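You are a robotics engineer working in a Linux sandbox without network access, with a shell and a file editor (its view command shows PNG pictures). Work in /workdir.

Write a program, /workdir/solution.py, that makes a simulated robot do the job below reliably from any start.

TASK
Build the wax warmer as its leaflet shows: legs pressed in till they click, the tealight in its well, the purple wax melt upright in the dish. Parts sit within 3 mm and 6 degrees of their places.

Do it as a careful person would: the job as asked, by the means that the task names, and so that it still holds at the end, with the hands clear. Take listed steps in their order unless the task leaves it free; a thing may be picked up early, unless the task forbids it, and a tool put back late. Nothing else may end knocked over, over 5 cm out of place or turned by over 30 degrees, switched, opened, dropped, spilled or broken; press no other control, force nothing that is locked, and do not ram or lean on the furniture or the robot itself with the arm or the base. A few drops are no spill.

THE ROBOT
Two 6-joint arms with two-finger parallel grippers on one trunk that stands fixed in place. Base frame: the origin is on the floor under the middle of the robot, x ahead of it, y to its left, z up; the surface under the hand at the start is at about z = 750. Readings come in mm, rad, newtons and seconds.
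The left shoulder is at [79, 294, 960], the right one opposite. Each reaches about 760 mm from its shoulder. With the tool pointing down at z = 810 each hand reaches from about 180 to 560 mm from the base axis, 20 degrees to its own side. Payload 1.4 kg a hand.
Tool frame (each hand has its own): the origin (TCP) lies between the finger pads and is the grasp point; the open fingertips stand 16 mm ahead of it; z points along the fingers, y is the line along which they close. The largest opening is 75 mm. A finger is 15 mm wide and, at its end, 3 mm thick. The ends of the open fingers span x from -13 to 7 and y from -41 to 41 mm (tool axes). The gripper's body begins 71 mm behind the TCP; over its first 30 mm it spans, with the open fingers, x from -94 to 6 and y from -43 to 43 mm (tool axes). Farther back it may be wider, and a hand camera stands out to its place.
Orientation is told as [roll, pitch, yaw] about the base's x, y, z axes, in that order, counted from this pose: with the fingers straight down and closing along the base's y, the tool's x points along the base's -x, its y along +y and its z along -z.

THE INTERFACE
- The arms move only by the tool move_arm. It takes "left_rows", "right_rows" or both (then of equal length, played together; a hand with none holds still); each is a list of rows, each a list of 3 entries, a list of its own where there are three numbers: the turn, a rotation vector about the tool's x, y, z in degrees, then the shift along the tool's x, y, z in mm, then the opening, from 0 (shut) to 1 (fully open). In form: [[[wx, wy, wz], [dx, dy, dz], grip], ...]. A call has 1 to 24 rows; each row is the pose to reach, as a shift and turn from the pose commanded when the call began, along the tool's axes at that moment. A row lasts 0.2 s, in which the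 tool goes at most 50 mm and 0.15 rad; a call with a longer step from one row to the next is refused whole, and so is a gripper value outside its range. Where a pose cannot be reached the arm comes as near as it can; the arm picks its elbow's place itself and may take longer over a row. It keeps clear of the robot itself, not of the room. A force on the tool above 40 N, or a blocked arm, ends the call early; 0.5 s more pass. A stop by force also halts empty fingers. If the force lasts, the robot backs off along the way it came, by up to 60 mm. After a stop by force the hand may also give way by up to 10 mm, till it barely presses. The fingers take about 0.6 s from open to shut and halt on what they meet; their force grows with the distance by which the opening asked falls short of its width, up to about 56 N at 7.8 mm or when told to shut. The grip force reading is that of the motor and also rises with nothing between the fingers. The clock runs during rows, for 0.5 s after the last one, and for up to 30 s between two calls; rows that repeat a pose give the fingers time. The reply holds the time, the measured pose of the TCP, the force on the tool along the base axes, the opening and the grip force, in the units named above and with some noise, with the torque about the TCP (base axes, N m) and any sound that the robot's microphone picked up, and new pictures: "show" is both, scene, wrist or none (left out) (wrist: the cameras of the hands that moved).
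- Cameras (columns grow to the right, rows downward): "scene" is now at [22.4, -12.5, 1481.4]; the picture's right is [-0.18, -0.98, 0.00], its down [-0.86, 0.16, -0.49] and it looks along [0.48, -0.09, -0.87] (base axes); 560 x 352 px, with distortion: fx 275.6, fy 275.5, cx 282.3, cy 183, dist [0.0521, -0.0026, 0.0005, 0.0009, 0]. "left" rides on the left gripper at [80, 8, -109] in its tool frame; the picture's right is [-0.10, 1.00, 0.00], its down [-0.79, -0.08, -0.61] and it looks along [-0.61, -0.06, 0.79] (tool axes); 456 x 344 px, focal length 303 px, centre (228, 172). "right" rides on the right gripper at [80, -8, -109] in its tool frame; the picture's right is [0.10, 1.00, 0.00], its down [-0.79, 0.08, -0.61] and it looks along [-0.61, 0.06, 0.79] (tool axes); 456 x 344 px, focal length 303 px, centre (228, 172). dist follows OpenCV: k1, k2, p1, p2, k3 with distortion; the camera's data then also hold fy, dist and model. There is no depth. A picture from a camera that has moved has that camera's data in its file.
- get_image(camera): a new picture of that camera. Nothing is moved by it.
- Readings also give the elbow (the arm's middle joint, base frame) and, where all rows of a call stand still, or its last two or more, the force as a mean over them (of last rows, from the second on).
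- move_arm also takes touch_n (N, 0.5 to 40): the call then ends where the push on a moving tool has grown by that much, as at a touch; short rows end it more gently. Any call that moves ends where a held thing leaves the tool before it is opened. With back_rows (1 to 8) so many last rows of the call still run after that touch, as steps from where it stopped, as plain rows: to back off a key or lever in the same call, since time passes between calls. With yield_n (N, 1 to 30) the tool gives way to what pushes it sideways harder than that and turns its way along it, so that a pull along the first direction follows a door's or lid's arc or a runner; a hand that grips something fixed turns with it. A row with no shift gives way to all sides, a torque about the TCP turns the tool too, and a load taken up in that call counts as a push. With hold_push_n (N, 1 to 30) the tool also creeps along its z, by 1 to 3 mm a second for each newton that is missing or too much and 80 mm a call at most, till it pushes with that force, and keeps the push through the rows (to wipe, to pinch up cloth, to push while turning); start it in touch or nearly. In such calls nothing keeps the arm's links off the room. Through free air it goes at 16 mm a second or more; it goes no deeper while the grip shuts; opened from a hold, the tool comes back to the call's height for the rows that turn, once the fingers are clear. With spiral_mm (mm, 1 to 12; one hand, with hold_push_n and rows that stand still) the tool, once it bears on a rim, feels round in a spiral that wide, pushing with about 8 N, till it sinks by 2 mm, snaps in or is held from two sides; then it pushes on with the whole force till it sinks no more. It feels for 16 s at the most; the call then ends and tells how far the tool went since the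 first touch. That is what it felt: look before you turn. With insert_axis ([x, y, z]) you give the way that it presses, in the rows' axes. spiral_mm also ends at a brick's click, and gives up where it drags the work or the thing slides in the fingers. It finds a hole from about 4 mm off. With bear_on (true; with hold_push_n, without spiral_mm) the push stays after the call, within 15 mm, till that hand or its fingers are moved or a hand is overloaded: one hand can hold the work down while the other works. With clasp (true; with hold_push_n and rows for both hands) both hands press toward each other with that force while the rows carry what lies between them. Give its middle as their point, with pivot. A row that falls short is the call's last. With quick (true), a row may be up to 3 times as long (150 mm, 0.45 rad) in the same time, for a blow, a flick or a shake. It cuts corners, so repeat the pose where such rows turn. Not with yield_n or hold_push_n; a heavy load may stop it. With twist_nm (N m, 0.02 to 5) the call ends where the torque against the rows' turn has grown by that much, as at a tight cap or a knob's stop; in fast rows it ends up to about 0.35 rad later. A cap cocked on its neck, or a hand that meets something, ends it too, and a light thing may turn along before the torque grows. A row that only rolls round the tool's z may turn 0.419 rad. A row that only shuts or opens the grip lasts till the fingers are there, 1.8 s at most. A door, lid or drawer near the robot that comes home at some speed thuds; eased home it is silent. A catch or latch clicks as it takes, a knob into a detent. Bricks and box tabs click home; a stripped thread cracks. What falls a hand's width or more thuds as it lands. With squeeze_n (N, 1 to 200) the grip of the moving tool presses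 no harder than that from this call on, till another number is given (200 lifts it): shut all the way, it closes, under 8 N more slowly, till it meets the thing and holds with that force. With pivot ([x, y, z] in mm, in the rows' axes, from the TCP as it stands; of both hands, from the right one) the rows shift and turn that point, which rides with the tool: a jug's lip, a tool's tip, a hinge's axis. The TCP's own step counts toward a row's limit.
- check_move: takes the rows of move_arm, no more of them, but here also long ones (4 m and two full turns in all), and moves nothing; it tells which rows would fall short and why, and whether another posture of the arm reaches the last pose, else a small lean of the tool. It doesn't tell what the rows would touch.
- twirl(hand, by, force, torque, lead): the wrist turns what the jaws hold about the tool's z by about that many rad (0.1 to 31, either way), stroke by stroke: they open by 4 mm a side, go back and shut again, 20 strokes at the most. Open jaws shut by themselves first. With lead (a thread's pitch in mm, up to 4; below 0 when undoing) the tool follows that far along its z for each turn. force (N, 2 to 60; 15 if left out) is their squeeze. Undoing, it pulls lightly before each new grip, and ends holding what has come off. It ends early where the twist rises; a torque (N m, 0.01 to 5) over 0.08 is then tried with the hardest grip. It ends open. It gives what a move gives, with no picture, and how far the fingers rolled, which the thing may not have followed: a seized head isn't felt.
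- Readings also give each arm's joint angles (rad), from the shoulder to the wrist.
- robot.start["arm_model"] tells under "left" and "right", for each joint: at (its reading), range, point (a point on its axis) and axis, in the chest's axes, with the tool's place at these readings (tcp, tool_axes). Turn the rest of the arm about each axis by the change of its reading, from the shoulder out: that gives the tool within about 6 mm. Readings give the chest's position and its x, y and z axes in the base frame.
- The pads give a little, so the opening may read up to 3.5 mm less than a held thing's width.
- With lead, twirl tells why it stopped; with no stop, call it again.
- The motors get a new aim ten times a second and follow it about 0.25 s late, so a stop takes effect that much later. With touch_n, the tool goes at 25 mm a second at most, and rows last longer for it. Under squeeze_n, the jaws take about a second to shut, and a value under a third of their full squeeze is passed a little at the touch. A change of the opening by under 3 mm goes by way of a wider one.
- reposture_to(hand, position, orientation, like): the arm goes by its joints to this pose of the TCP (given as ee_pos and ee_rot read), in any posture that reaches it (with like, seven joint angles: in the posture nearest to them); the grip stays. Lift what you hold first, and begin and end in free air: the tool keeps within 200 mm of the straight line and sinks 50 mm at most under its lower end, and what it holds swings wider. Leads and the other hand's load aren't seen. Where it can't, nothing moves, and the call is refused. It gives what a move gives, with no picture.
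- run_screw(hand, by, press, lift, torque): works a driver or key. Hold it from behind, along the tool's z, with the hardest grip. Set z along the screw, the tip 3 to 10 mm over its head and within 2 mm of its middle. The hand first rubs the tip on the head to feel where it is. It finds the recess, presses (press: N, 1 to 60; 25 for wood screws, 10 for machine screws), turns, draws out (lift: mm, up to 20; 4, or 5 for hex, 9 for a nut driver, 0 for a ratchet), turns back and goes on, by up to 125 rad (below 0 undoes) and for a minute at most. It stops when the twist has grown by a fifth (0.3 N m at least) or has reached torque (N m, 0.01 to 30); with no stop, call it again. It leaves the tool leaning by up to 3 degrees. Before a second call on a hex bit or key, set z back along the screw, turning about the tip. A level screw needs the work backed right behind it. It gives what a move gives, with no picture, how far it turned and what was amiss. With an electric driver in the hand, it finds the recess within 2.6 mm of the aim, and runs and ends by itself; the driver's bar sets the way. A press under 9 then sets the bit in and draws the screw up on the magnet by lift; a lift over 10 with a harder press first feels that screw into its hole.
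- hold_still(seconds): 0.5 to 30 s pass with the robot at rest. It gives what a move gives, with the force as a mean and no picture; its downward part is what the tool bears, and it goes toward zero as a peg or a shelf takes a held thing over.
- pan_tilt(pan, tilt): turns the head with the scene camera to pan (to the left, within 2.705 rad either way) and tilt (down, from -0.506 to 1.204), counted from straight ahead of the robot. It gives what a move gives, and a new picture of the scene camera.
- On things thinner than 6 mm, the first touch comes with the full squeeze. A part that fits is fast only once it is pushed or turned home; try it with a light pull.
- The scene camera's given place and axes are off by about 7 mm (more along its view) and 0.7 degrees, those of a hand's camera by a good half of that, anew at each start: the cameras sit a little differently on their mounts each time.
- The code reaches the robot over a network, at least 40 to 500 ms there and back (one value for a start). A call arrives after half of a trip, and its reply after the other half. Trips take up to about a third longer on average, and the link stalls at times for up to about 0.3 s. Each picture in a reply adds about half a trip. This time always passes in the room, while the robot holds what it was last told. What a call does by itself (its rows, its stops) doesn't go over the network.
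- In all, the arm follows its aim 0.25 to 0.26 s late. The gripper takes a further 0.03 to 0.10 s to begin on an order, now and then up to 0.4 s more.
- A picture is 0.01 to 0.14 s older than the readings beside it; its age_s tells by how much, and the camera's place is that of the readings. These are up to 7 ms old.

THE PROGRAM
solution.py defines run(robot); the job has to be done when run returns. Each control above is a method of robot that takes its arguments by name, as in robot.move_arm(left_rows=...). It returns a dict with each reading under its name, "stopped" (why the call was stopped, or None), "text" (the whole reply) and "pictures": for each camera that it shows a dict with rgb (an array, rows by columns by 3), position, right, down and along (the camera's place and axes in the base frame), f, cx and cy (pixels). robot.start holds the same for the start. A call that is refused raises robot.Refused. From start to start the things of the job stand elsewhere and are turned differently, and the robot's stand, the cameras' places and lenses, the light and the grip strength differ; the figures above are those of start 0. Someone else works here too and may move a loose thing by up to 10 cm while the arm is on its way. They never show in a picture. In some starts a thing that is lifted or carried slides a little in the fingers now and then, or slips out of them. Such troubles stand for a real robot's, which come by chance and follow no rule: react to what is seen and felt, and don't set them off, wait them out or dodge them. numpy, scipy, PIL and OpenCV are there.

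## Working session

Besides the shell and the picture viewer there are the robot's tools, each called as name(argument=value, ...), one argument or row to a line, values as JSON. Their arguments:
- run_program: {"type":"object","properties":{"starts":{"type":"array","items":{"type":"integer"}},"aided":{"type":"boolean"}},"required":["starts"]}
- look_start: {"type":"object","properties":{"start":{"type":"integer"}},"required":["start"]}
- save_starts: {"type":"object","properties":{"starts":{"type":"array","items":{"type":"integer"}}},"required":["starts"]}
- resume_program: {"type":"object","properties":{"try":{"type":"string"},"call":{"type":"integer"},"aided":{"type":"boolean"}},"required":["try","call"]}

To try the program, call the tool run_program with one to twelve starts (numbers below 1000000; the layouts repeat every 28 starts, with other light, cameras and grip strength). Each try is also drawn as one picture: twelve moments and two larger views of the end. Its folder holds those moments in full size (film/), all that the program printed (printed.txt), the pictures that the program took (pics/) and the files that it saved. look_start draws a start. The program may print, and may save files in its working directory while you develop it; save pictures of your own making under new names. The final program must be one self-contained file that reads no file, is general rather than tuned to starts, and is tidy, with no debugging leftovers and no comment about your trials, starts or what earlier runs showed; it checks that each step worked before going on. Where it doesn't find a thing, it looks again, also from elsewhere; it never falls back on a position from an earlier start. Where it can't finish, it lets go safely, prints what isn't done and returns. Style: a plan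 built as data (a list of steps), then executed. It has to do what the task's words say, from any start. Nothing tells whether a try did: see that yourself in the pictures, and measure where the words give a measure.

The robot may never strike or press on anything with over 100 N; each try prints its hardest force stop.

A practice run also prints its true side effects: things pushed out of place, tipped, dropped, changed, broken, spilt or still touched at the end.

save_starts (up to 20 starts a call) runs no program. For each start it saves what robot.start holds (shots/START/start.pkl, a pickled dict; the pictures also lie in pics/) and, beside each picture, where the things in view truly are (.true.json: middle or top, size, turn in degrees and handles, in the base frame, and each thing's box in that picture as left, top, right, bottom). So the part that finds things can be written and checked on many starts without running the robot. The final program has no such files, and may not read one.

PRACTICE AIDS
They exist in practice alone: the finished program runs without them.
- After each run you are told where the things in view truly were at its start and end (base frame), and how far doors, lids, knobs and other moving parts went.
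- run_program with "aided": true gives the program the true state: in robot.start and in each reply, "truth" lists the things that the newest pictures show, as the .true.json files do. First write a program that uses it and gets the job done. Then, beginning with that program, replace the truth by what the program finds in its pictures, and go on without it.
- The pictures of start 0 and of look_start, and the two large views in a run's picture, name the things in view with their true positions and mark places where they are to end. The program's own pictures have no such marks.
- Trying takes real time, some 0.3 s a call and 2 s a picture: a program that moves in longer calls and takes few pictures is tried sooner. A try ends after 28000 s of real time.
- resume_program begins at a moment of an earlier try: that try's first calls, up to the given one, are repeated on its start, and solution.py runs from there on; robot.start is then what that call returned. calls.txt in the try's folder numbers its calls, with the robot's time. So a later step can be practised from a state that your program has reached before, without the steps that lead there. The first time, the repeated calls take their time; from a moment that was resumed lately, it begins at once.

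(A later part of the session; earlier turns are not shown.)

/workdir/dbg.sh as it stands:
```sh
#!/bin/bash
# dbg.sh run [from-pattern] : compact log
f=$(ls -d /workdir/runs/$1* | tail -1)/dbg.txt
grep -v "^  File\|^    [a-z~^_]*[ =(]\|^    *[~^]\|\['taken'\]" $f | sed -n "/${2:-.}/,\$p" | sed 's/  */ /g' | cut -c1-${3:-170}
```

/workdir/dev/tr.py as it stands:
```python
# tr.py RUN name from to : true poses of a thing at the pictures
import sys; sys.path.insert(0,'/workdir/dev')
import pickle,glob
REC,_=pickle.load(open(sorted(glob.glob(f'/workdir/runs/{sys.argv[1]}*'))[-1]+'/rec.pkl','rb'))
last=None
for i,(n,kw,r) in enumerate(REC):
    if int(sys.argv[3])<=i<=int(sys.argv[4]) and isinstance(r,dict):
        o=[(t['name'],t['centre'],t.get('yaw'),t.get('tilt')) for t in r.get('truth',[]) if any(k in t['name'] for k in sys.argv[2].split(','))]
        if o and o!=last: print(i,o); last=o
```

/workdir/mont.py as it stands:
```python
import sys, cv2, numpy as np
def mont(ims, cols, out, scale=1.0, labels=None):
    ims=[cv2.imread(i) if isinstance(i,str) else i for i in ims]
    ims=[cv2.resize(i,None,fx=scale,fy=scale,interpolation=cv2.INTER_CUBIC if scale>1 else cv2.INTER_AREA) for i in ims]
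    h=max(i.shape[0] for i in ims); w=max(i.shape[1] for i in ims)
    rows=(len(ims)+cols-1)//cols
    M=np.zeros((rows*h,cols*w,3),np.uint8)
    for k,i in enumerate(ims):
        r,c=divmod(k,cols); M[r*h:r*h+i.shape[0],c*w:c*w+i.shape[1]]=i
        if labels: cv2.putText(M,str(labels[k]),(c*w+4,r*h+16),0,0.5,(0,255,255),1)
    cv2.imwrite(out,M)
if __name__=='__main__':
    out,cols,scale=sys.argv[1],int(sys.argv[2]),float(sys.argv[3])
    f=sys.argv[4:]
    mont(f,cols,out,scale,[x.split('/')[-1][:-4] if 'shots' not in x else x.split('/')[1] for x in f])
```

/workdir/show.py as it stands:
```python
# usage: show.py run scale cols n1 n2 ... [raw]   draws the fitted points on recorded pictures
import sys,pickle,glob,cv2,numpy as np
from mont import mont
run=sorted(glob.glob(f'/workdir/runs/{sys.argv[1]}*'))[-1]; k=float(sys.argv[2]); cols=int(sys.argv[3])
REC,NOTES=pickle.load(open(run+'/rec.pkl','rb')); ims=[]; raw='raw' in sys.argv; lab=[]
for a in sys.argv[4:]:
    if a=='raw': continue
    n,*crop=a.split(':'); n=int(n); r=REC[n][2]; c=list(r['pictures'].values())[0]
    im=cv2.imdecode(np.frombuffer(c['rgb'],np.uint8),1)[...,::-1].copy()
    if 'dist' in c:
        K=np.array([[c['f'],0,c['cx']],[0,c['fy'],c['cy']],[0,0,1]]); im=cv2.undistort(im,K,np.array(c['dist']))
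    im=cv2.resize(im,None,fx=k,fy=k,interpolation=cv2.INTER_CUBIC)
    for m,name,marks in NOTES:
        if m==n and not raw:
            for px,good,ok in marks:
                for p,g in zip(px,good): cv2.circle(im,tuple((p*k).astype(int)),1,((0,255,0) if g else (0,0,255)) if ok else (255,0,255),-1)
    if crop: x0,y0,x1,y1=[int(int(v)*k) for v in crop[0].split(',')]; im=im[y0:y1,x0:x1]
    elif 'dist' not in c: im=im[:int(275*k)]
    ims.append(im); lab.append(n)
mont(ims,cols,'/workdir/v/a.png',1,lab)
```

run_program(
  starts=[204,208,226,228,231,233,235,237,238,239,240,241],
  aided=true,
)

```text
start 204: the program ran to its end; ended at 942 s after 489 calls; force stops 0; side effects: none; picture: runs/044_start204/film.png
truly, at the start (base frame, mm): warmer base middle [467.0, -116.0, 761.0], turned -14.0 degrees; beeswax tealight middle [317.0, -83.0, 758.0], turned -161.0 degrees; dish ring middle [371.0, 72.0, 768.0], turned -50.0 degrees; warmer dish middle [359.0, -317.0, 763.0], turned 43.0 degrees; wax melt middle [579.0, 13.0, 762.0], turned 113.0 degrees; warmer leg middle [505.0, 165.0, 810.0], turned 92.0 degrees; warmer leg middle [507.0, 115.0, 810.0], turned 92.0 degrees; warmer leg middle [508.0, 65.0, 810.0], turned 92.0 degrees; wick pin middle [229.0, 471.0, 807.0], turned 90.0 degrees; pin block middle [230.0, 470.0, 767.0], turned -90.0 degrees; ball mould leaflet middle [438.0, 610.0, 883.0], turned -90.0 degrees; ring rest middle [371.0, 72.0, 757.0], turned -70.0 degrees; leg block middle [507.0, 115.0, 761.0], turned -88.0 degrees; wax warmer leaflet middle [544.0, -410.0, 883.0], turned -90.0 degrees
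truly, at the end (base frame, mm): warmer base middle [467.0, -115.0, 761.0], turned -14.0 degrees; beeswax tealight middle [467.0, -116.0, 775.0], turned 176.0 degrees; dish ring middle [466.0, -116.0, 851.0], turned -134.0 degrees; warmer dish middle [466.0, -116.0, 854.0], turned 70.0 degrees; wax melt middle [466.0, -115.0, 858.0], turned 99.0 degrees; warmer leg middle [427.0, -127.0, 810.0], turned 56.0 degrees; warmer leg middle [477.0, -75.0, 810.0], turned 126.0 degrees; wick pin middle [229.0, 471.0, 807.0], turned 90.0 degrees; pin block middle [230.0, 470.0, 767.0], turned -90.0 degrees; ball mould leaflet middle [438.0, 610.0, 883.0], turned -90.0 degrees; wax warmer leaflet middle [544.0, -410.0, 883.0], turned -90.0 degrees; mould tube middle [262.0, -877.0, 809.0], turned 90.0 degrees

start 208: the program ran to its end; ended at 1061 s after 516 calls; force stops 0; side effects: none; picture: runs/044_start208/film.png
truly, at the start (base frame, mm): warmer base middle [528.0, -138.0, 761.0], turned 2.0 degrees; beeswax tealight middle [471.0, -378.0, 758.0], turned 144.0 degrees; dish ring middle [511.0, 92.0, 768.0], turned -97.0 degrees; warmer dish middle [464.0, -286.0, 763.0], turned 39.0 degrees; wax melt middle [393.0, -409.0, 762.0], turned -122.0 degrees; warmer leg middle [689.0, 28.0, 810.0], turned 71.0 degrees; warmer leg middle [673.0, -19.0, 810.0], turned 71.0 degrees; warmer leg middle [656.0, -66.0, 810.0], turned 71.0 degrees; wick pin middle [329.0, 421.0, 807.0], turned 90.0 degrees; pin block middle [330.0, 420.0, 767.0], turned -90.0 degrees; clamp ring middle [200.0, 435.0, 767.0], turned 90.0 degrees; ball mould leaflet middle [539.0, 560.0, 883.0], turned -90.0 degrees; ring rest middle [511.0, 92.0, 757.0], turned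 -117.0 degrees
truly, at the end (base frame, mm): warmer base middle [528.0, -138.0, 761.0], turned 2.0 degrees; beeswax tealight middle [529.0, -138.0, 775.0], turned -156.0 degrees; dish ring middle [529.0, -138.0, 851.0], turned -118.0 degrees; warmer dish middle [528.0, -138.0, 854.0], turned 51.0 degrees; wax melt middle [528.0, -138.0, 858.0], turned -80.0 degrees; warmer leg middle [494.0, -160.0, 810.0], turned 41.0 degrees; warmer leg middle [527.0, -97.0, 810.0], turned 73.0 degrees; warmer leg middle [565.0, -157.0, 810.0], turned 57.0 degrees; wick pin middle [329.0, 421.0, 807.0], turned 90.0 degrees; clamp ring middle [200.0, 435.0, 767.0], turned 90.0 degrees; pin block middle [330.0, 420.0, 767.0], turned -90.0 degrees; ball mould leaflet middle [539.0, 560.0, 883.0], turned -90.0 degrees
the tealight is not where it was; trying again
the right arm was stopped in row 8 (right hand): the held thing left the tool; the commanded pose is now the measured one; trying again

start 226: the program ran to its end; ended at 902 s after 459 calls; force stops 0; side effects: none; picture: runs/044_start226/film.png
truly, at the start (base frame, mm): warmer base middle [499.0, -111.0, 761.0], turned -84.0 degrees; beeswax tealight middle [378.0, -420.0, 758.0], turned 140.0 degrees; dish ring middle [379.0, 64.0, 768.0], turned -76.0 degrees; warmer dish middle [342.0, -55.0, 763.0], turned 126.0 degrees; wax melt middle [382.0, -153.0, 762.0], turned -74.0 degrees; warmer leg middle [508.0, 145.0, 810.0], turned 118.0 degrees; warmer leg middle [531.0, 101.0, 810.0], turned 118.0 degrees; warmer leg middle [554.0, 57.0, 810.0], turned 118.0 degrees; ring rest middle [379.0, 64.0, 757.0], turned -96.0 degrees; leg block middle [531.0, 101.0, 761.0], turned -62.0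 degrees; wax warmer leaflet middle [544.0, -410.0, 883.0], turned -90.0 degrees; wick pin middle [229.0, 471.0, 807.0], turned 90.0 degrees; pin block middle [230.0, 470.0, 767.0], turned -90.0 degrees
truly, at the end (base frame, mm): warmer base middle [499.0, -110.0, 761.0], turned -84.0 degrees; beeswax tealight middle [500.0, -110.0, 775.0], turned 152.0 degrees; dish ring middle [500.0, -109.0, 851.0], turned -84.0 degrees; warmer dish middle [500.0, -110.0, 854.0], turned 106.0 degrees; wax melt middle [499.0, -111.0, 858.0], turned -69.0 degrees; warmer leg middle [540.0, -105.0, 810.0], turned 97.0 degrees; warmer leg middle [483.0, -148.0, 810.0], turned 104.0 degrees; warmer leg middle [475.0, -77.0, 810.0], turned 96.0 degrees; wick pin middle [229.0, 471.0, 807.0], turned 90.0 degrees; pin block middle [230.0, 470.0, 767.0], turned -90.0 degrees; ball mould leaflet middle [438.0, 610.0, 883.0], turned -90.0 degrees; wax warmer leaflet middle [544.0, -410.0, 883.0], turned -90.0 degrees; mould tube middle [262.0, -877.0, 809.0], turned 90.0 degrees; mould tube middle [318.0, -877.0, 809.0], turned 90.0 degrees
the tealight is not where it was; trying again

start 228: the program ran to its end; ended at 896 s after 450 calls; force stops 0; side effects: none; picture: runs/044_start228/film.png
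truly, at the start (base frame, mm): warmer base middle [496.0, -43.0, 761.0], turned -55.0 degrees; beeswax tealight middle [296.0, -179.0, 758.0], turned -114.0 degrees; dish ring middle [279.0, 126.0, 768.0], turned -96.0 degrees; warmer dish middle [317.0, -94.0, 763.0], turned -114.0 degrees; wax melt middle [323.0, -295.0, 762.0], turned -177.0 degrees; warmer leg middle [472.0, 196.0, 810.0], turned 102.0 degrees; warmer leg middle [483.0, 147.0, 810.0], turned 102.0 degrees; warmer leg middle [493.0, 98.0, 810.0], turned 102.0 degrees; ring rest middle [279.0, 126.0, 757.0], turned -116.0 degrees; leg block middle [483.0, 147.0, 761.0], turned -78.0 degrees; wax warmer leaflet middle [494.0, -360.0, 883.0], turned -90.0 degrees
truly, at the end (base frame, mm): warmer base middle [496.0, -43.0, 761.0], turned -55.0 degrees; beeswax tealight middle [496.0, -42.0, 775.0], turned -89.0 degrees; dish ring middle [496.0, -44.0, 851.0], turned -55.0 degrees; warmer dish middle [496.0, -44.0, 854.0], turned -80.0 degrees; wax melt middle [496.0, -43.0, 858.0], turned -171.0 degrees; warmer leg middle [459.0, -26.0, 810.0], turned 85.0 degrees; warmer leg middle [499.0, -84.0, 810.0], turned -35.0 degrees; warmer leg middle [529.0, -20.0, 810.0], turned 64.0 degrees; wick pin middle [179.0, 521.0, 807.0], turned 90.0 degrees; pin block middle [180.0, 520.0, 767.0], turned -90.0 degrees; ball mould leaflet middle [388.0, 660.0, 883.0], turned -90.0 degrees; mould tube middle [212.0, -827.0, 809.0], turned 90.0 degrees; mould tube middle [268.0, -827.0, 809.0], turned 90.0 degrees; wax warmer leaflet middle [494.0, -360.0, 883.0], turned -90.0 degrees; mould tube middle [212.0, -883.0, 809.0], turned 90.0 degrees; mould tube middle [268.0, -883.0, 809.0], turned 90.0 degrees
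the dish is not where it was; trying again

start 231: the program ran to its end; ended at 1035 s after 581 calls; force stops 0; side effects: ww leg0 is still touched; picture: runs/044_start231/film.png
truly, at the start (base frame, mm): warmer base middle [526.0, -19.0, 761.0], turned -93.0 degrees; beeswax tealight middle [312.0, -48.0, 758.0], turned 132.0 degrees; dish ring middle [353.0, 177.0, 768.0], turned -47.0 degrees; warmer dish middle [297.0, -334.0, 763.0], turned 100.0 degrees; wax melt middle [406.0, -74.0, 762.0], turned 52.0 degrees; warmer leg middle [510.0, 201.0, 810.0], turned 107.0 degrees; warmer leg middle [525.0, 153.0, 810.0], turned 107.0 degrees; warmer leg middle [539.0, 105.0, 810.0], turned 107.0 degrees; ring rest middle [353.0, 177.0, 757.0], turned -67.0 degrees; leg block middle [525.0, 153.0, 761.0], turned -73.0 degrees; wax warmer leaflet middle [539.0, -331.0, 883.0], turned -87.0 degrees; pin block middle [230.0, 520.0, 767.0], turned -90.0 degrees
truly, at the end (base frame, mm): warmer base middle [526.0, -19.0, 761.0], turned -93.0 degrees; beeswax tealight middle [526.0, -18.0, 775.0], turned 158.0 degrees; dish ring middle [353.0, 177.0, 768.0], turned -47.0 degrees; warmer dish middle [297.0, -334.0, 763.0], turned 100.0 degrees; wax melt middle [406.0, -74.0, 762.0], turned 52.0 degrees; warmer leg middle [501.0, -53.0, 894.0], turned -152.0 degrees; warmer leg middle [567.0, -21.0, 810.0], turned 146.0 degrees; warmer leg middle [507.0, 18.0, 810.0], turned 96.0 degrees; ring rest middle [353.0, 177.0, 757.0], turned -67.0 degrees; leg block middle [524.0, 154.0, 761.0], turned -73.0 degrees; wax warmer leaflet middle [539.0, -331.0, 883.0], turned -87.0 degrees
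the leg slipped out of the fingers; trying again
the leg does not go into its place; trying again
the leg does not go into its place; trying again
the leg does not go into its place; trying again
the right hand cannot reach that far; trying again
cannot put the leg down; trying again
cannot put the leg down; trying again
giving up: cannot put the leg down
not done: third leg pressed in; ring on the legs; dish in the ring; melt in the dish
cannot put the leg down; trying again
cannot put the leg down; trying again
cannot put the leg down; trying again
cannot put the leg down; trying again
cannot put the leg down; trying again
cannot put the leg down; trying again
cannot put the leg down; trying again
the hands are not clear: cannot put the leg down

start 233: the program ran to its end; ended at 898 s after 439 calls; force stops 0; side effects: none; picture: runs/044_start233/film.png
truly, at the start (base frame, mm): warmer base middle [468.0, -224.0, 761.0], turned 87.0 degrees; beeswax tealight middle [329.0, -125.0, 758.0], turned -131.0 degrees; dish ring middle [478.0, -54.0, 768.0], turned -105.0 degrees; warmer dish middle [364.0, -437.0, 763.0], turned -65.0 degrees; wax melt middle [437.0, -321.0, 762.0], turned 167.0 degrees; warmer leg middle [599.0, -86.0, 810.0], turned 85.0 degrees; warmer leg middle [594.0, -136.0, 810.0], turned 85.0 degrees; warmer leg middle [590.0, -186.0, 810.0], turned 85.0 degrees; ring rest middle [478.0, -54.0, 757.0], turned -125.0 degrees; wax warmer leaflet middle [592.0, -507.0, 883.0], turned -89.0 degrees; wick pin middle [279.0, 371.0, 807.0], turned 90.0 degrees; leg block middle [594.0, -136.0, 761.0], turned -95.0 degrees; pin block middle [280.0, 370.0, 767.0], turned -90.0 degrees
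truly, at the end (base frame, mm): warmer base middle [468.0, -224.0, 761.0], turned 87.0 degrees; beeswax tealight middle [469.0, -224.0, 775.0], turned -152.0 degrees; dish ring middle [469.0, -224.0, 851.0], turned -153.0 degrees; warmer dish middle [468.0, -224.0, 854.0], turned -20.0 degrees; wax melt middle [467.0, -224.0, 858.0], turned 106.0 degrees; warmer leg middle [487.0, -260.0, 810.0], turned 98.0 degrees; warmer leg middle [491.0, -190.0, 810.0], turned 127.0 degrees; warmer leg middle [427.0, -222.0, 810.0], turned 79.0 degrees; wick pin middle [279.0, 371.0, 807.0], turned 90.0 degrees; pin block middle [280.0, 370.0, 767.0], turned -90.0 degrees; ball mould leaflet middle [489.0, 510.0, 883.0], turned -90.0 degrees
the dish is not where it was; trying again

start 235: the program ran to its end; ended at 761 s after 414 calls; force stops 0; side effects: none; picture: runs/044_start235/film.png
truly, at the start (base frame, mm): warmer base middle [537.0, -201.0, 761.0], turned 104.0 degrees; beeswax tealight middle [384.0, -180.0, 758.0], turned -19.0 degrees; dish ring middle [464.0, 23.0, 768.0], turned -50.0 degrees; warmer dish middle [382.0, -494.0, 763.0], turned -63.0 degrees; wax melt middle [361.0, -55.0, 762.0], turned 87.0 degrees; warmer leg middle [645.0, 10.0, 810.0], turned 92.0 degrees; warmer leg middle [647.0, -40.0, 810.0], turned 92.0 degrees; warmer leg middle [649.0, -90.0, 810.0], turned 92.0 degrees; ring rest middle [464.0, 23.0, 757.0], turned -70.0 degrees; wick pin middle [279.0, 371.0, 807.0], turned 90.0 degrees; pin block middle [280.0, 370.0, 767.0], turned -90.0 degrees; wax warmer leaflet middle [570.0, -500.0, 883.0], turned -87.0 degrees; leg block middle [647.0, -40.0, 761.0], turned -88.0 degrees
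truly, at the end (base frame, mm): warmer base middle [538.0, -202.0, 761.0], turned 104.0 degrees; beeswax tealight middle [538.0, -202.0, 775.0], turned -26.0 degrees; dish ring middle [538.0, -202.0, 851.0], turned -136.0 degrees; warmer dish middle [538.0, -201.0, 854.0], turned -20.0 degrees; wax melt middle [537.0, -201.0, 858.0], turned 59.0 degrees; warmer leg middle [566.0, -232.0, 810.0], turned 83.0 degrees; warmer leg middle [549.0, -162.0, 810.0], turned 104.0 degrees; warmer leg middle [498.0, -211.0, 810.0], turned 95.0 degrees; wick pin middle [279.0, 371.0, 807.0], turned 90.0 degrees; pin block middle [280.0, 370.0, 767.0], turned -90.0 degrees; ball mould leaflet middle [489.0, 510.0, 883.0], turned -90.0 degrees; wax warmer leaflet middle [570.0, -500.0, 883.0], turned -87.0 degrees

start 237: the program ran to its end; ended at 836 s after 451 calls; force stops 0; side effects: none; picture: runs/044_start237/film.png
truly, at the start (base frame, mm): warmer base middle [484.0, -35.0, 761.0], turned 152.0 degrees; beeswax tealight middle [323.0, -177.0, 758.0], turned -27.0 degrees; dish ring middle [274.0, 146.0, 768.0], turned -83.0 degrees; warmer dish middle [233.0, -32.0, 763.0], turned 150.0 degrees; wax melt middle [377.0, 30.0, 762.0], turned 5.0 degrees; warmer leg middle [433.0, 198.0, 810.0], turned 92.0 degrees; warmer leg middle [435.0, 148.0, 810.0], turned 92.0 degrees; warmer leg middle [437.0, 98.0, 810.0], turned 92.0 degrees; ring rest middle [274.0, 146.0, 757.0], turned -103.0 degrees; leg block middle [435.0, 148.0, 761.0], turned -88.0 degrees; wax warmer leaflet middle [494.0, -360.0, 883.0], turned -90.0 degrees
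truly, at the end (base frame, mm): warmer base middle [484.0, -35.0, 761.0], turned 152.0 degrees; beeswax tealight middle [485.0, -35.0, 775.0], turned -4.0 degrees; dish ring middle [485.0, -36.0, 851.0], turned -89.0 degrees; warmer dish middle [485.0, -36.0, 854.0], turned 34.0 degrees; wax melt middle [485.0, -36.0, 858.0], turned 7.0 degrees; warmer leg middle [463.0, -1.0, 810.0], turned 72.0 degrees; warmer leg middle [465.0, -72.0, 810.0], turned 34.0 degrees; warmer leg middle [525.0, -34.0, 810.0], turned 56.0 degrees; wick pin middle [179.0, 521.0, 807.0], turned 90.0 degrees; pin block middle [180.0, 520.0, 767.0], turned -90.0 degrees; ball mould leaflet middle [388.0, 660.0, 883.0], turned -90.0 degrees; clamp ring middle [50.0, 535.0, 767.0], turned 90.0 degrees; upper mould half middle [20.0, 650.0, 774.0], turned 90.0 degrees; mould tube middle [212.0, -827.0, 809.0], turned 90.0 degrees; mould tube middle [268.0, -827.0, 809.0], turned 90.0 degrees; wax warmer leaflet middle [494.0, -360.0, 883.0], turned -90.0 degrees

start 238: the program ran to its end; ended at 1007 s after 554 calls; force stops 0; side effects: none; picture: runs/044_start238/film.png
truly, at the start (base frame, mm): warmer base middle [437.0, 69.0, 761.0], turned 176.0 degrees; beeswax tealight middle [447.0, -63.0, 758.0], turned -88.0 degrees; dish ring middle [404.0, 251.0, 768.0], turned -40.0 degrees; warmer dish middle [389.0, -144.0, 763.0], turned -166.0 degrees; wax melt middle [396.0, -264.0, 762.0], turned -27.0 degrees; warmer leg middle [602.0, 182.0, 810.0], turned 104.0 degrees; warmer leg middle [615.0, 134.0, 810.0], turned 104.0 degrees; warmer leg middle [627.0, 85.0, 810.0], turned 104.0 degrees; ring rest middle [404.0, 251.0, 757.0], turned -60.0 degrees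; leg block middle [615.0, 134.0, 761.0], turned -76.0 degrees; wax warmer leaflet middle [596.0, -255.0, 883.0], turned -91.0 degrees
truly, at the end (base frame, mm): warmer base middle [437.0, 69.0, 761.0], turned 176.0 degrees; beeswax tealight middle [438.0, 69.0, 775.0], turned -72.0 degrees; dish ring middle [437.0, 70.0, 851.0], turned -64.0 degrees; warmer dish middle [437.0, 69.0, 854.0], turned -125.0 degrees; wax melt middle [437.0, 69.0, 858.0], turned 10.0 degrees; warmer leg middle [474.0, 87.0, 810.0], turned 96.0 degrees; warmer leg middle [434.0, 28.0, 810.0], turned 115.0 degrees; warmer leg middle [403.0, 92.0, 810.0], turned 96.0 degrees; wick pin middle [279.0, 621.0, 807.0], turned 90.0 degrees; pin block middle [280.0, 620.0, 767.0], turned -90.0 degrees; mould tube middle [312.0, -727.0, 809.0], turned 90.0 degrees; mould tube middle [368.0, -727.0, 809.0], turned 90.0 degrees; mould tube middle [312.0, -783.0, 809.0], turned 90.0 degrees; thumb nut middle [220.0, -780.0, 758.0], turned 90.0 degrees; tube block middle [340.0, -755.0, 761.0], turned -90.0 degrees; mould tube middle [368.0, -783.0, 809.0], turned 90.0 degrees
the dish is not where it was; trying again

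start 239: the program ran to its end; ended at 957 s after 469 calls; force stops 0; side effects: none; picture: runs/044_start239/film.png
truly, at the start (base frame, mm): warmer base middle [353.0, -87.0, 761.0], turned -58.0 degrees; beeswax tealight middle [291.0, -241.0, 758.0], turned 13.0 degrees; dish ring middle [421.0, 199.0, 768.0], turned -91.0 degrees; warmer dish middle [376.0, -218.0, 763.0], turned -87.0 degrees; wax melt middle [310.0, -342.0, 762.0], turned -56.0 degrees; warmer leg middle [583.0, 191.0, 810.0], turned 85.0 degrees; warmer leg middle [578.0, 142.0, 810.0], turned 85.0 degrees; warmer leg middle [574.0, 92.0, 810.0], turned 85.0 degrees; wick pin middle [229.0, 521.0, 807.0], turned 90.0 degrees; pin block middle [230.0, 520.0, 767.0], turned -90.0 degrees; ball mould leaflet middle [438.0, 660.0, 883.0], turned -90.0 degrees; wax warmer leaflet middle [544.0, -360.0, 883.0], turned -90.0 degrees; upper mould half middle [70.0, 650.0, 774.0], turned 90.0 degrees; ring rest middle [421.0, 199.0, 757.0], turned -111.0 degrees
truly, at the end (base frame, mm): warmer base middle [352.0, -87.0, 761.0], turned -58.0 degrees; beeswax tealight middle [353.0, -87.0, 775.0], turned -3.0 degrees; dish ring middle [352.0, -87.0, 851.0], turned -178.0 degrees; warmer dish middle [352.0, -87.0, 854.0], turned -64.0 degrees; wax melt middle [352.0, -87.0, 858.0], turned 17.0 degrees; warmer leg middle [317.0, -67.0, 810.0], turned 42.0 degrees; warmer leg middle [354.0, -128.0, 810.0], turned 20.0 degrees; warmer leg middle [388.0, -65.0, 810.0], turned 22.0 degrees; wick pin middle [229.0, 521.0, 807.0], turned 90.0 degrees; pin block middle [230.0, 520.0, 767.0], turned -90.0 degrees; ball mould leaflet middle [438.0, 660.0, 883.0], turned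 -90.0 degrees; mould tube middle [262.0, -827.0, 809.0], turned 90.0 degrees; mould tube middle [318.0, -827.0, 809.0], turned 90.0 degrees; mould tube middle [262.0, -883.0, 809.0], turned 90.0 degrees
the left arm was stopped in row 5 (left hand): the held thing left the tool; the commanded pose is now the measured one; trying again

start 240: the program ran to its end; ended at 781 s after 442 calls; force stops 0; side effects: none; picture: runs/044_start240/film.png
truly, at the start (base frame, mm): warmer base middle [515.0, -24.0, 761.0], turned -80.0 degrees; beeswax tealight middle [415.0, -145.0, 758.0], turned -10.0 degrees; dish ring middle [396.0, 132.0, 768.0], turned -58.0 degrees; warmer dish middle [385.0, -327.0, 763.0], turned 79.0 degrees; wax melt middle [460.0, -336.0, 762.0], turned 139.0 degrees; warmer leg middle [529.0, 185.0, 810.0], turned 102.0 degrees; warmer leg middle [539.0, 136.0, 810.0], turned 102.0 degrees; warmer leg middle [549.0, 87.0, 810.0], turned 102.0 degrees; wick pin middle [279.0, 521.0, 807.0], turned 90.0 degrees; pin block middle [280.0, 520.0, 767.0], turned -90.0 degrees; ball mould leaflet middle [488.0, 660.0, 883.0], turned -90.0 degrees; ring rest middle [396.0, 132.0, 757.0], turned -78.0 degrees; wax warmer leaflet middle [594.0, -360.0, 883.0], turned -90.0 degrees; leg block middle [539.0, 136.0, 761.0], turned -78.0 degrees
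truly, at the end (base frame, mm): warmer base middle [515.0, -24.0, 761.0], turned -81.0 degrees; beeswax tealight middle [515.0, -25.0, 775.0], turned 0.0 degrees; dish ring middle [515.0, -24.0, 851.0], turned -80.0 degrees; warmer dish middle [515.0, -24.0, 854.0], turned 104.0 degrees; wax melt middle [516.0, -24.0, 858.0], turned 165.0 degrees; warmer leg middle [489.0, 8.0, 810.0], turned 90.0 degrees; warmer leg middle [501.0, -62.0, 810.0], turned 138.0 degrees; warmer leg middle [556.0, -17.0, 810.0], turned 139.0 degrees; wick pin middle [279.0, 521.0, 807.0], turned 90.0 degrees; clamp ring middle [150.0, 535.0, 767.0], turned 90.0 degrees; pin block middle [280.0, 520.0, 767.0], turned -90.0 degrees; ball mould leaflet middle [488.0, 660.0, 883.0], turned -90.0 degrees; mould tube middle [312.0, -827.0, 809.0], turned 90.0 degrees; mould tube middle [368.0, -827.0, 809.0], turned 90.0 degrees; mould tube middle [312.0, -883.0, 809.0], turned 90.0 degrees

start 241: the program ran to its end; ended at 899 s after 429 calls; force stops 0; side effects: none; picture: runs/044_start241/film.png
truly, at the start (base frame, mm): warmer base middle [497.0, -85.0, 761.0], turned 170.0 degrees; beeswax tealight middle [273.0, -203.0, 758.0], turned -155.0 degrees; dish ring middle [309.0, 57.0, 768.0], turned -84.0 degrees; warmer dish middle [272.0, -129.0, 763.0], turned -100.0 degrees; wax melt middle [535.0, 31.0, 762.0], turned -158.0 degrees; warmer leg middle [434.0, 147.0, 810.0], turned 85.0 degrees; warmer leg middle [429.0, 98.0, 810.0], turned 85.0 degrees; warmer leg middle [425.0, 48.0, 810.0], turned 85.0 degrees; wick pin middle [179.0, 471.0, 807.0], turned 90.0 degrees; pin block middle [180.0, 470.0, 767.0], turned -90.0 degrees; ball mould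 leaflet middle [389.0, 610.0, 883.0], turned -90.0 degrees; ring rest middle [309.0, 57.0, 757.0], turned -104.0 degrees; clamp ring middle [50.0, 485.0, 767.0], turned 90.0 degrees; leg block middle [429.0, 98.0, 761.0], turned -95.0 degrees; upper mould half middle [20.0, 600.0, 774.0], turned 90.0 degrees; wax warmer leaflet middle [465.0, -390.0, 883.0], turned -99.0 degrees
truly, at the end (base frame, mm): warmer base middle [497.0, -85.0, 761.0], turned 170.0 degrees; beeswax tealight middle [497.0, -84.0, 775.0], turned -114.0 degrees; dish ring middle [497.0, -85.0, 851.0], turned -70.0 degrees; warmer dish middle [497.0, -85.0, 854.0], turned -139.0 degrees; wax melt middle [497.0, -84.0, 858.0], turned -175.0 degrees; warmer leg middle [466.0, -59.0, 810.0], turned 71.0 degrees; warmer leg middle [490.0, -126.0, 810.0], turned 0.0 degrees; warmer leg middle [536.0, -71.0, 810.0], turned 32.0 degrees; wick pin middle [179.0, 471.0, 807.0], turned 90.0 degrees; pin block middle [180.0, 470.0, 767.0], turned -90.0 degrees; ball mould leaflet middle [389.0, 610.0, 883.0], turned -90.0 degrees; clamp ring middle [50.0, 485.0, 767.0], turned 90.0 degrees; upper mould half middle [20.0, 600.0, 774.0], turned 90.0 degrees; wax warmer leaflet middle [465.0, -390.0, 883.0], turned -99.0 degrees; mould tube middle [268.0, -877.0, 809.0], turned 90.0 degrees
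```

```bash
cd /workdir && ./dbg.sh 044_start231 "GRASP third leg" 200 | head -150
```

```text
GRASP third leg pressed in left pitch 30 h 61 head -15 q [ 0.2 0.5 1.8 0.2 1.6 -0. ] to [482.1 -65.9 761. ] cpu 136
pick cpu 136
 #202 l n2 p [ 188.2 539.7 1055.2] F [0 0 0] w 39.9 
 #203 l n24 p [505. 197.2 910.3] F [-1 0 -1] w 39.9 
 #204 l n1 p [508.9 197.9 900.8] F [-1 0 -1] w 39.9 
 pic #206 l leg(44 98 d3.2)
 #207 l n3 p [507.3 198.6 860.9] F [0 0 0] w 39.9 
 pic #209 l leg(61 100 d0.9)
 #210 l n3 p [507.1 203.3 845.4] F [-1 0 0] w 39.9 
 #211 l n5 p [506.6 201.3 843.6] F [0 1 1] w 39.9 
 pic #213 l leg(64 100 d0.1)
 #214 l n5 p [506.7 201.6 825.9] F [-2 0 0] w 39.9 
 pic #216 l leg(68 100 d0.4)
 #217 l n2 p [506.5 201.6 825.8] F [0 1 1] w 11.2 
place cpu 138
 #218 l n5 p [505.7 202.7 856.8] F [-1 0 -2] w 11.2 
 pic #220 l leg(54 93 d22.5)
 = off [ 14.5 254.7 8.5] tilt 1.4 in hand [35.4 -0.3 76.1] -27.6
 #221 l n4 p [505.3 202.5 888.5] F [-1 0 0] w 0.3 
MISHAP the leg slipped out of the fingers
back_off cpu 138
 #222 l n2 p [505.7 202. 889.9] F [ 0 1 -1] w 14.0 
 #223 l n7 p [506.4 201.7 959.4] F [0 1 0] w 14.0 
survey cpu 138
 #224 l n8 p [ 325.6 241.3 1059.5] F [0 0 1] w 14.0 
 #225 l n16 p [ 188.1 538.4 1058.4] F [-1 -1 -2] w 14.0 
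 pic #226 s base(38 97 d0.1) leg b(13 92 d0.0) ring(88 87 d0.1) dish(37 100 d0.0) melt(16 100 d0.0)
find cpu 139
 pic #227 s [wood 0.98 0.41] [None 0.99 0.43]
identify at [508. 277. 756.] -12
 #228 l n2 p [ 187.7 538.7 1059. ] F [-1 -1 0] w 75.1 
 #229 l n24 p [493.2 284.5 979.4] F [2 0 0] w 75.1 
 #230 l n7 p [486. 285.1 833.3] F [0 1 1] w 75.1 
 #231 r n24 p [ 274.2 -7.6 1048.6] F [0 0 0] w 74.9 
 #232 r n10 p [382.2 145.3 922.8] F [ 0 -1 1] w 74.9 
 pic #234 l leg b(22 100 d2.9) leg(54 57 d123.1) leg!(54 57 d0.0)
 pic #235 r leg b(34 100 d4.2) ring(81 91 d3.6) leg(28 82 d122.9) leg(28 86 d0.3)
 WEIGH leg merit 4.8 middle [552.9 262.2 755.6] tilt 90 dir 155 on None cpu 153
 #236 l n11 p [ 330.3 291.3 1059. ] F [-1 -1 -1] w 75.1 
 #237 l n14 p [ 190.6 541.5 1058.6] F [0 0 0] w 75.1 
 #238 r n11 p [ 235. -59.1 1078.5] F [1 1 2] w 74.9 
 #239 r n23 p [ 216.1 -550.3 1069.1] F [ 0 0 -1] w 74.9 
GRASP leg put back left pitch -55 h 60 head -25 q [ 0. 0.7 1.8 0. 1.3 -0.3] to [496.4 188.1 761.4] cpu 168
pick cpu 168
 #240 l n2 p [ 190. 541.1 1056.9] F [0 0 1] w 28.0 
 #241 l n24 p [552.7 278. 854.7] F [2 1 0] w 28.0 
 #242 l n2 p [555.4 280.3 834.3] F [-1 -1 0] w 28.0 
 pic #244 l leg(54 85 d2.3)
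 #245 l n3 p [553.5 280. 802.9] F [0 0 0] w 28.0 
 pic #247 l leg(62 87 d2.9)
 #248 l n4 p [555.8 280.9 789.5] F [-1 0 0] w 28.0 
 #249 l n6 p [558. 279.6 790.5] F [-1 0 0] w 28.0 
 #250 l n6 p [555. 279.3 790.2] F [0 0 0] w 28.0 
 #251 l n6 p [555.9 279.2 790. ] F [0 0 0] w 28.0 
 pic #253 l leg(62 90 d0.4)
 #254 l n5 p [556.1 280.4 770.9] F [0 0 1] w 28.0 
 pic #256 l leg(62 81 d0.5)
 #257 l n2 p [556.1 280.6 771. ] F [ 0 -1 0] w 11.0 
place cpu 171
 #258 l n5 p [554.3 281.3 799.9] F [ 0 0 -1] w 11.0 
 pic #260 l leg(30 97 d0.6)
 = off [100.7 53.3 22.6] tilt 89.6 in hand [-43.1 -0.2 43.6] 55.3
 #261 l n24 p [ 302.1 137.5 1047.6] F [1 0 0] w 11.0 
 #262 l n24 p [471.6 181. 912. ] F [-1 0 -1] w 11.0 
 #263 l n13 p [494. 189.2 866.8] F [ 0 -1 0] w 11.0 
 pic #265 l leg(30 87 d0.9)
 = off [-2.8 -3.8 47.3] tilt 0.4 in hand [-42.2 -0.1 43.7] 54.8
 #266 l n3 p [495.9 195.8 849.3] F [-1 -1 0] w 11.0 
 pic #268 l leg b(36 100 d0.9) leg(30 83 d0.6)
 = off [-1.4 1.7 29.6] tilt 0.8 in hand [-42.5 -0.2 43.3] 55.1
 #269 l n2 p [496.7 192.8 838.9] F [ 0 1 -1] w 11.0 
 #270 l n6 p [497.1 194.4 832.7] F [ 0 0 -1] w 11.0 
 #271 l n7 p [497.6 193.3 834.7] F [ 0 0 -1] w 11.0 
 #272 l n5 p [496.2 194.6 833.1] F [-1 -1 0] w 11.0 
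 #273 l n7 p [495.8 194.3 833. ] F [ 0 0 -1] w 11.0 
 pic #275 l leg b(37 97 d0.1) leg(31 94 d0.7)
 = off [-0.5 0.4 14.5] tilt 0.6 in hand [-41.8 -0.2 43.4] 54.7
 #276 l n7 p [495.5 194.6 819.7] F [-1 1 0] w 11.0 
 #277 l n2 p [496.2 194. 819. ] F [-1 -2 3] w 11.0 lag [ -2 16 3 2 -27 2]
 #278 l n2 p [496.3 194.9 820.4] F [ 0 0 -2] w 11.0 
 pic #280 l leg b(54 100 d1.3) leg(29 90 d0.4)
 = off [ 1.1 -0.1 -0. ] tilt 0.5 in hand [-41.9 -0.1 43. ] 54.9
release cpu 180
 #281 l n2 p [496.8 194. 820. ] F [1 0 0] w 25.8 
 #282 l n5 p [497.3 194.3 837.4] F [ 1 -1 0] w 25.8 
 #283 l n6 p [499. 194.3 900.8] F [ 1 -1 -1] w 25.8 
 pic #285 l leg(46 96 d2.0)
 pic #286 r 
 = off [-0.1 0.2 -0.1] tilt 0.7
 #287 l n24 p [ 291.1 146.1 1054. ] F [ 0 -1 -1] w 25.8 
 #288 l n1 p [ 282.2 143.1 1059.5] F [ 1 1 -1] w 25.8 
 #289 l n20 p [ 192.4 540.4 1062.4] F [-1 0 0] w 25.8 
GRASP third leg pressed in left pitch 30 h 61 head 4 q [0.3 0.5 1.8 0.3 1.7 0.3] to [481.5 -65.8 760.9] cpu 189
pick cpu 189
 #290 l n2 p [ 192.1 540.4 1062.2] F [0 0 1] w 39.7 
 #291 l n24 p [494.4 199.2 920.5] F [-1 0 -1] w 39.7 
 #292 l n1 p [504.1 198.1 904.3] F [-1 1 0] w 39.7 
 #293 l n1 p [508.5 198. 900.9] F [1 0 1] w 39.7 
 pic #295 l leg(48 94 d2.8)
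 = off [-0.4 -0.4 3.1] tilt 0.6
 #296 l n3 p [506.1 197.1 862.8] F [1 0 0] w 39.7 
 pic #298 l leg(61 95 d2.5)
 = off [-0.6 -0.1 1.2] tilt 0.3
 #299 l n3 p [506.8 198.7 846.3] F [0 1 1] w 39.7 
 pic #301 l leg(63 97 d1.1)
 = off [-0.3 -0.1 0.9] tilt 0.5
 #302 l n5 p [505.9 199.8 824.1] F [0 0 0] w 39.7 
 pic #304 l leg(70 97 d0.2)
 = off [-0.3 -0.1 0.9] tilt 0.3
 #305 l n2 p [505.1 199.7 822.3] F [0 0 0] w 11.2 
place cpu 190
 #306 l n5 p [502.1 200.5 853.2] F [ 0 -1 -1] w 11.2 
 pic #308 l leg(40 62 d2.5)
 = off [ 12.3 255.3 31.8] tilt 1.6 in hand [20.3 0.1 54.6] -27.0
 #309 l n20 p [497.4 -51.6 869.4] F [-3 2 -1] w 11.2 
 pic #311 l leg(40 60 d0.3)
 = off [-0.1 3.9 47. ] tilt 0.5 in hand [20. 0.2 54.6] -26.6
 #312 l n3 p [495.4 -53. 849.6] F [-2 0 0] w 11.2 
 #313 r n22 p [ 376.6 -166.3 918.7] F [ 1 0 -1] w 74.9 
 pic #315 l base(65 97 d0.9) leg(40 75 d3.3)
 pic #316 r base(76 88 d3.5) leg(27 59 d3.2)
 = off [-0.5 2.4 24.6] tilt 3.3 in hand [18.5 0.4 57.5] -22.5
 #317 l n5 p [499. -58.6 838.4] F [0 1 0] w 11.1 
 #318 l n7 p [497.8 -55.8 837.6] F [ 2 -2 1] w 11.1 
 #319 l n5 p [498.8 -57. 841. ] F [-1 0 -1] w 11.1 
 #320 l n5 p [497.3 -54.4 836.2] F [-3 2 0] w 11.1 
 pic #322 l base(63 92 d1.7) leg(40 78 d0.3)
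 pic #323 r base(72 89 d0.2) leg(28 50 d0.3)
 = off [-2.8 1.9 11.5] tilt 0.4 in hand [18.2 0.3 57.5] -22.3
 #324 l n5 p [501. -57.8 837.6] F [ 1 -2 -1] w 11.1 
 #325 l n7 p [499.1 -56.1 838.6] F [ 2 -1 0] w 11.1 
 #326 l n7 p [500.6 -55.8 840. ] F [0 0 0] w 11.1 
 #327 l n5 p [498.5 -55.2 836.4] F [-3 0 -2] w 11.1 
 pic #329 l base(59 95 d0.4) leg(40 80 d0.1)
 pic #330 r base(70 88 d0.1) leg(27 52 d0.1)
 = off [-1.5 1.4 11.7] tilt 0.6 in hand [18.2 0.2 57.5] -22.3
 #331 l n7 p [500. -57.4 840.5] F [ 0 1 -2] w 11.1 
 #332 l n7 p [498.5 -55.3 838.7] F [-1 1 -1] w 11.1 
 #333 l n7 p [499.6 -56.4 838.6] F [ 2 -1 0] w 11.1 
 pic #335 l base(63 95 d0.3) leg(40 70 d0.3)
 pic #336 r base(73 88 d0.0) leg(27 48 d0.3)
 = off [ 0.4 0.1 13.4] tilt 0.4 in hand [17.9 0.2 57.6] -21.9
 #337 l n4 p [501.2 -56.4 832.6] F [ 0 -2 0] w 11.1 
 #338 l n4 p [500.6 -57.1 823.4] F [-2 0 4] w 11.1 lag [-4 24 28 36 -2 -2]
 #339 l n2 p [500.9 -56.7 822.4] F [ 1 0 11] w 11.1 lag [-2 46 53 40 2 -2]
 #340 l n2 p [499.1 -56.1 820.9] F [-2 1 11] w 11.1 lag [-3 82 32 81 0 -3]
 #341 l n1 p [499.3 -55.5 820.2] F [ 1 -1 16] w 11.1 lag [ -2 114 57 106 2 -1]
 #342 l n1 p [497.1 -54.2 816.4] F [ 0 -1 21] w 11.1 lag [ -2 148 86 131 1 -1]
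 #343 l n1 p [500.2 -57.6 824.1] F [-1 2 3] w 11.1 stopped in row 1 (left hand): the arm was blocked; the commanded pose is now the measured one 
 #344 l n1 p [500.4 -58.1 825. ] F [ 2 -2 4] w 11.1 
```

View /workdir/runs/044_start231/film.png

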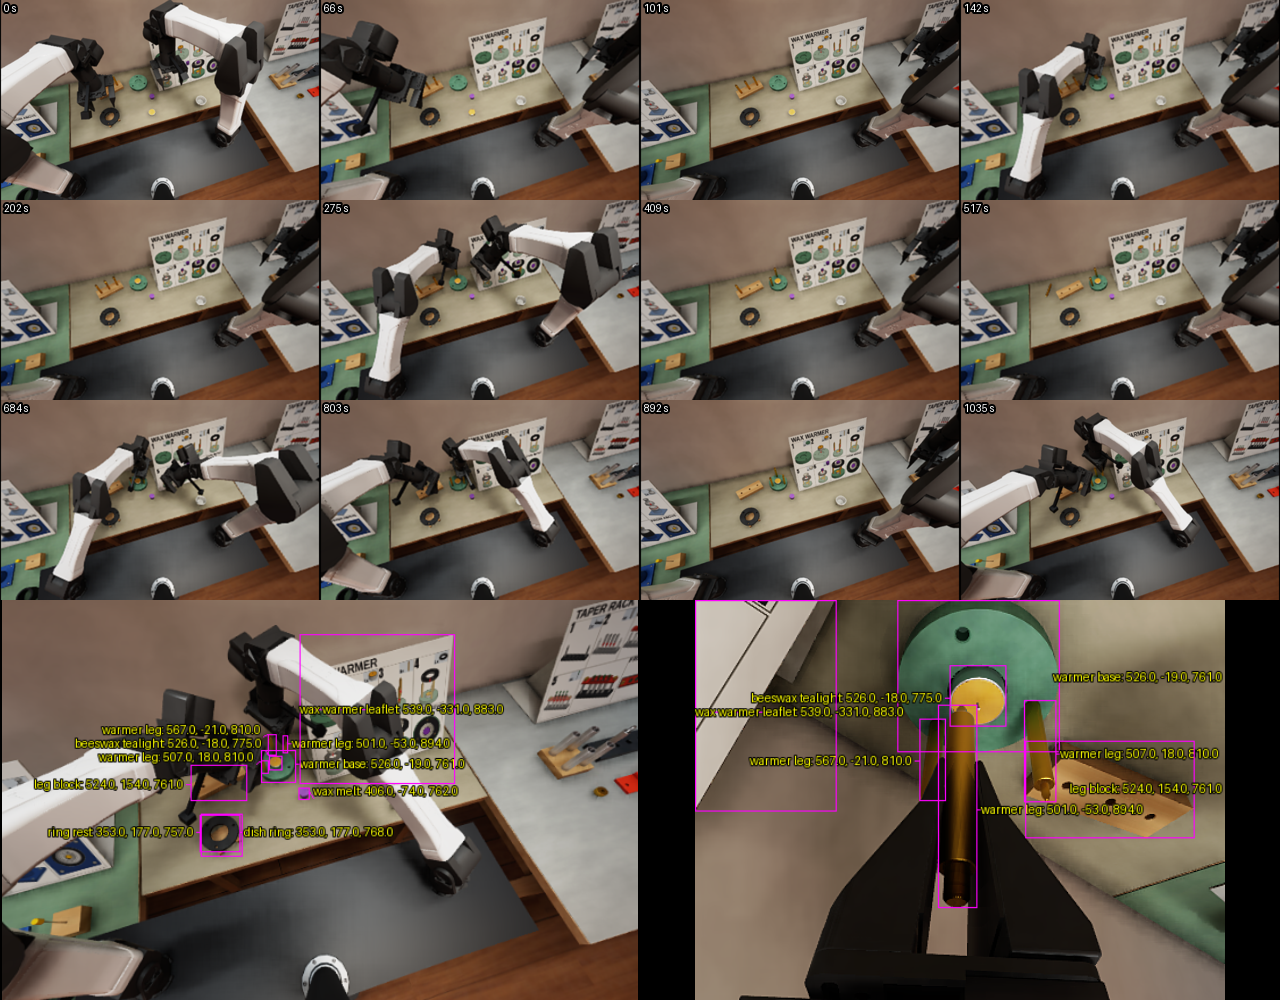

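```bash
cd /workdir && python3 dev/tr.py 044_start231 "leg" 216 262 | cut -c1-330; python3 show.py 044_start231 1.2 3 234 235 244 247 253 256
```

```text
216 [('warmer leg', [510.0, 201.0, 810.0], 107.0, 0), ('warmer leg', [567.0, -21.0, 810.0], 146.0, 1), ('warmer leg', [508.0, 18.0, 810.0], 96.0, 1), ('leg block', [525.0, 153.0, 761.0], -73.0, 0)]
217 [('warmer leg', [510.0, 202.0, 810.0], 106.0, 0), ('warmer leg', [567.0, -21.0, 810.0], 146.0, 1), ('warmer leg', [508.0, 18.0, 810.0], 96.0, 1), ('leg block', [525.0, 153.0, 761.0], -73.0, 0)]
218 [('warmer leg', [509.0, 202.0, 817.0], 110.0, 1), ('warmer leg', [567.0, -21.0, 810.0], 146.0, 1), ('warmer leg', [508.0, 18.0, 810.0], 96.0, 1), ('leg block', [524.0, 154.0, 761.0], -73.0, 0)]
221 [('warmer leg', [560.0, 198.0, 779.0], 88.0, 102), ('warmer leg', [567.0, -21.0, 810.0], 146.0, 1), ('warmer leg', [508.0, 18.0, 810.0], 96.0, 1), ('leg block', [524.0, 154.0, 761.0], -73.0, 0)]
222 [('warmer leg', [564.0, 273.0, 756.0], -112.0, 90), ('warmer leg', [567.0, -21.0, 810.0], 146.0, 1), ('warmer leg', [508.0, 18.0, 810.0], 96.0, 1), ('leg block', [524.0, 154.0, 761.0], -73.0, 0)]
223 [('warmer leg', [565.0, 275.0, 756.0], 68.0, 90), ('warmer leg', [567.0, -21.0, 810.0], 146.0, 1), ('warmer leg', [508.0, 18.0, 810.0], 96.0, 1), ('leg block', [524.0, 154.0, 761.0], -73.0, 0)]
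225 [('warmer leg', [565.0, 275.0, 756.0], 68.0, 90), ('warmer leg', [567.0, -21.0, 810.0], 146.0, 1), ('warmer leg', [508.0, 18.0, 810.0], 96.0, 1)]
229 [('warmer leg', [565.0, 275.0, 756.0], 68.0, 90), ('warmer leg', [567.0, -21.0, 810.0], 146.0, 1), ('warmer leg', [508.0, 18.0, 810.0], 96.0, 1), ('leg block', [524.0, 154.0, 761.0], -73.0, 0)]
238 [('warmer leg', [565.0, 275.0, 756.0], 68.0, 90), ('warmer leg', [567.0, -21.0, 810.0], 146.0, 1), ('warmer leg', [508.0, 18.0, 810.0], 96.0, 1)]
241 [('warmer leg', [565.0, 275.0, 756.0], 68.0, 90), ('warmer leg', [567.0, -21.0, 810.0], 146.0, 1), ('warmer leg', [508.0, 18.0, 810.0], 96.0, 1), ('leg block', [524.0, 154.0, 761.0], -73.0, 0)]
258 [('warmer leg', [563.0, 276.0, 784.0], 65.0, 91), ('warmer leg', [567.0, -21.0, 810.0], 146.0, 1), ('warmer leg', [508.0, 18.0, 810.0], 96.0, 1), ('leg block', [524.0, 154.0, 761.0], -73.0, 0)]
261 [('warmer leg', [308.0, 139.0, 1031.0], 2.0, 108), ('warmer leg', [567.0, -21.0, 810.0], 146.0, 1), ('warmer leg', [508.0, 18.0, 810.0], 96.0, 1), ('leg block', [524.0, 154.0, 761.0], -73.0, 0)]
262 [('warmer leg', [483.0, 186.0, 900.0], -109.0, 153), ('warmer leg', [567.0, -21.0, 810.0], 146.0, 1), ('warmer leg', [508.0, 18.0, 810.0], 96.0, 1), ('leg block', [524.0, 154.0, 761.0], -73.0, 0)]
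```

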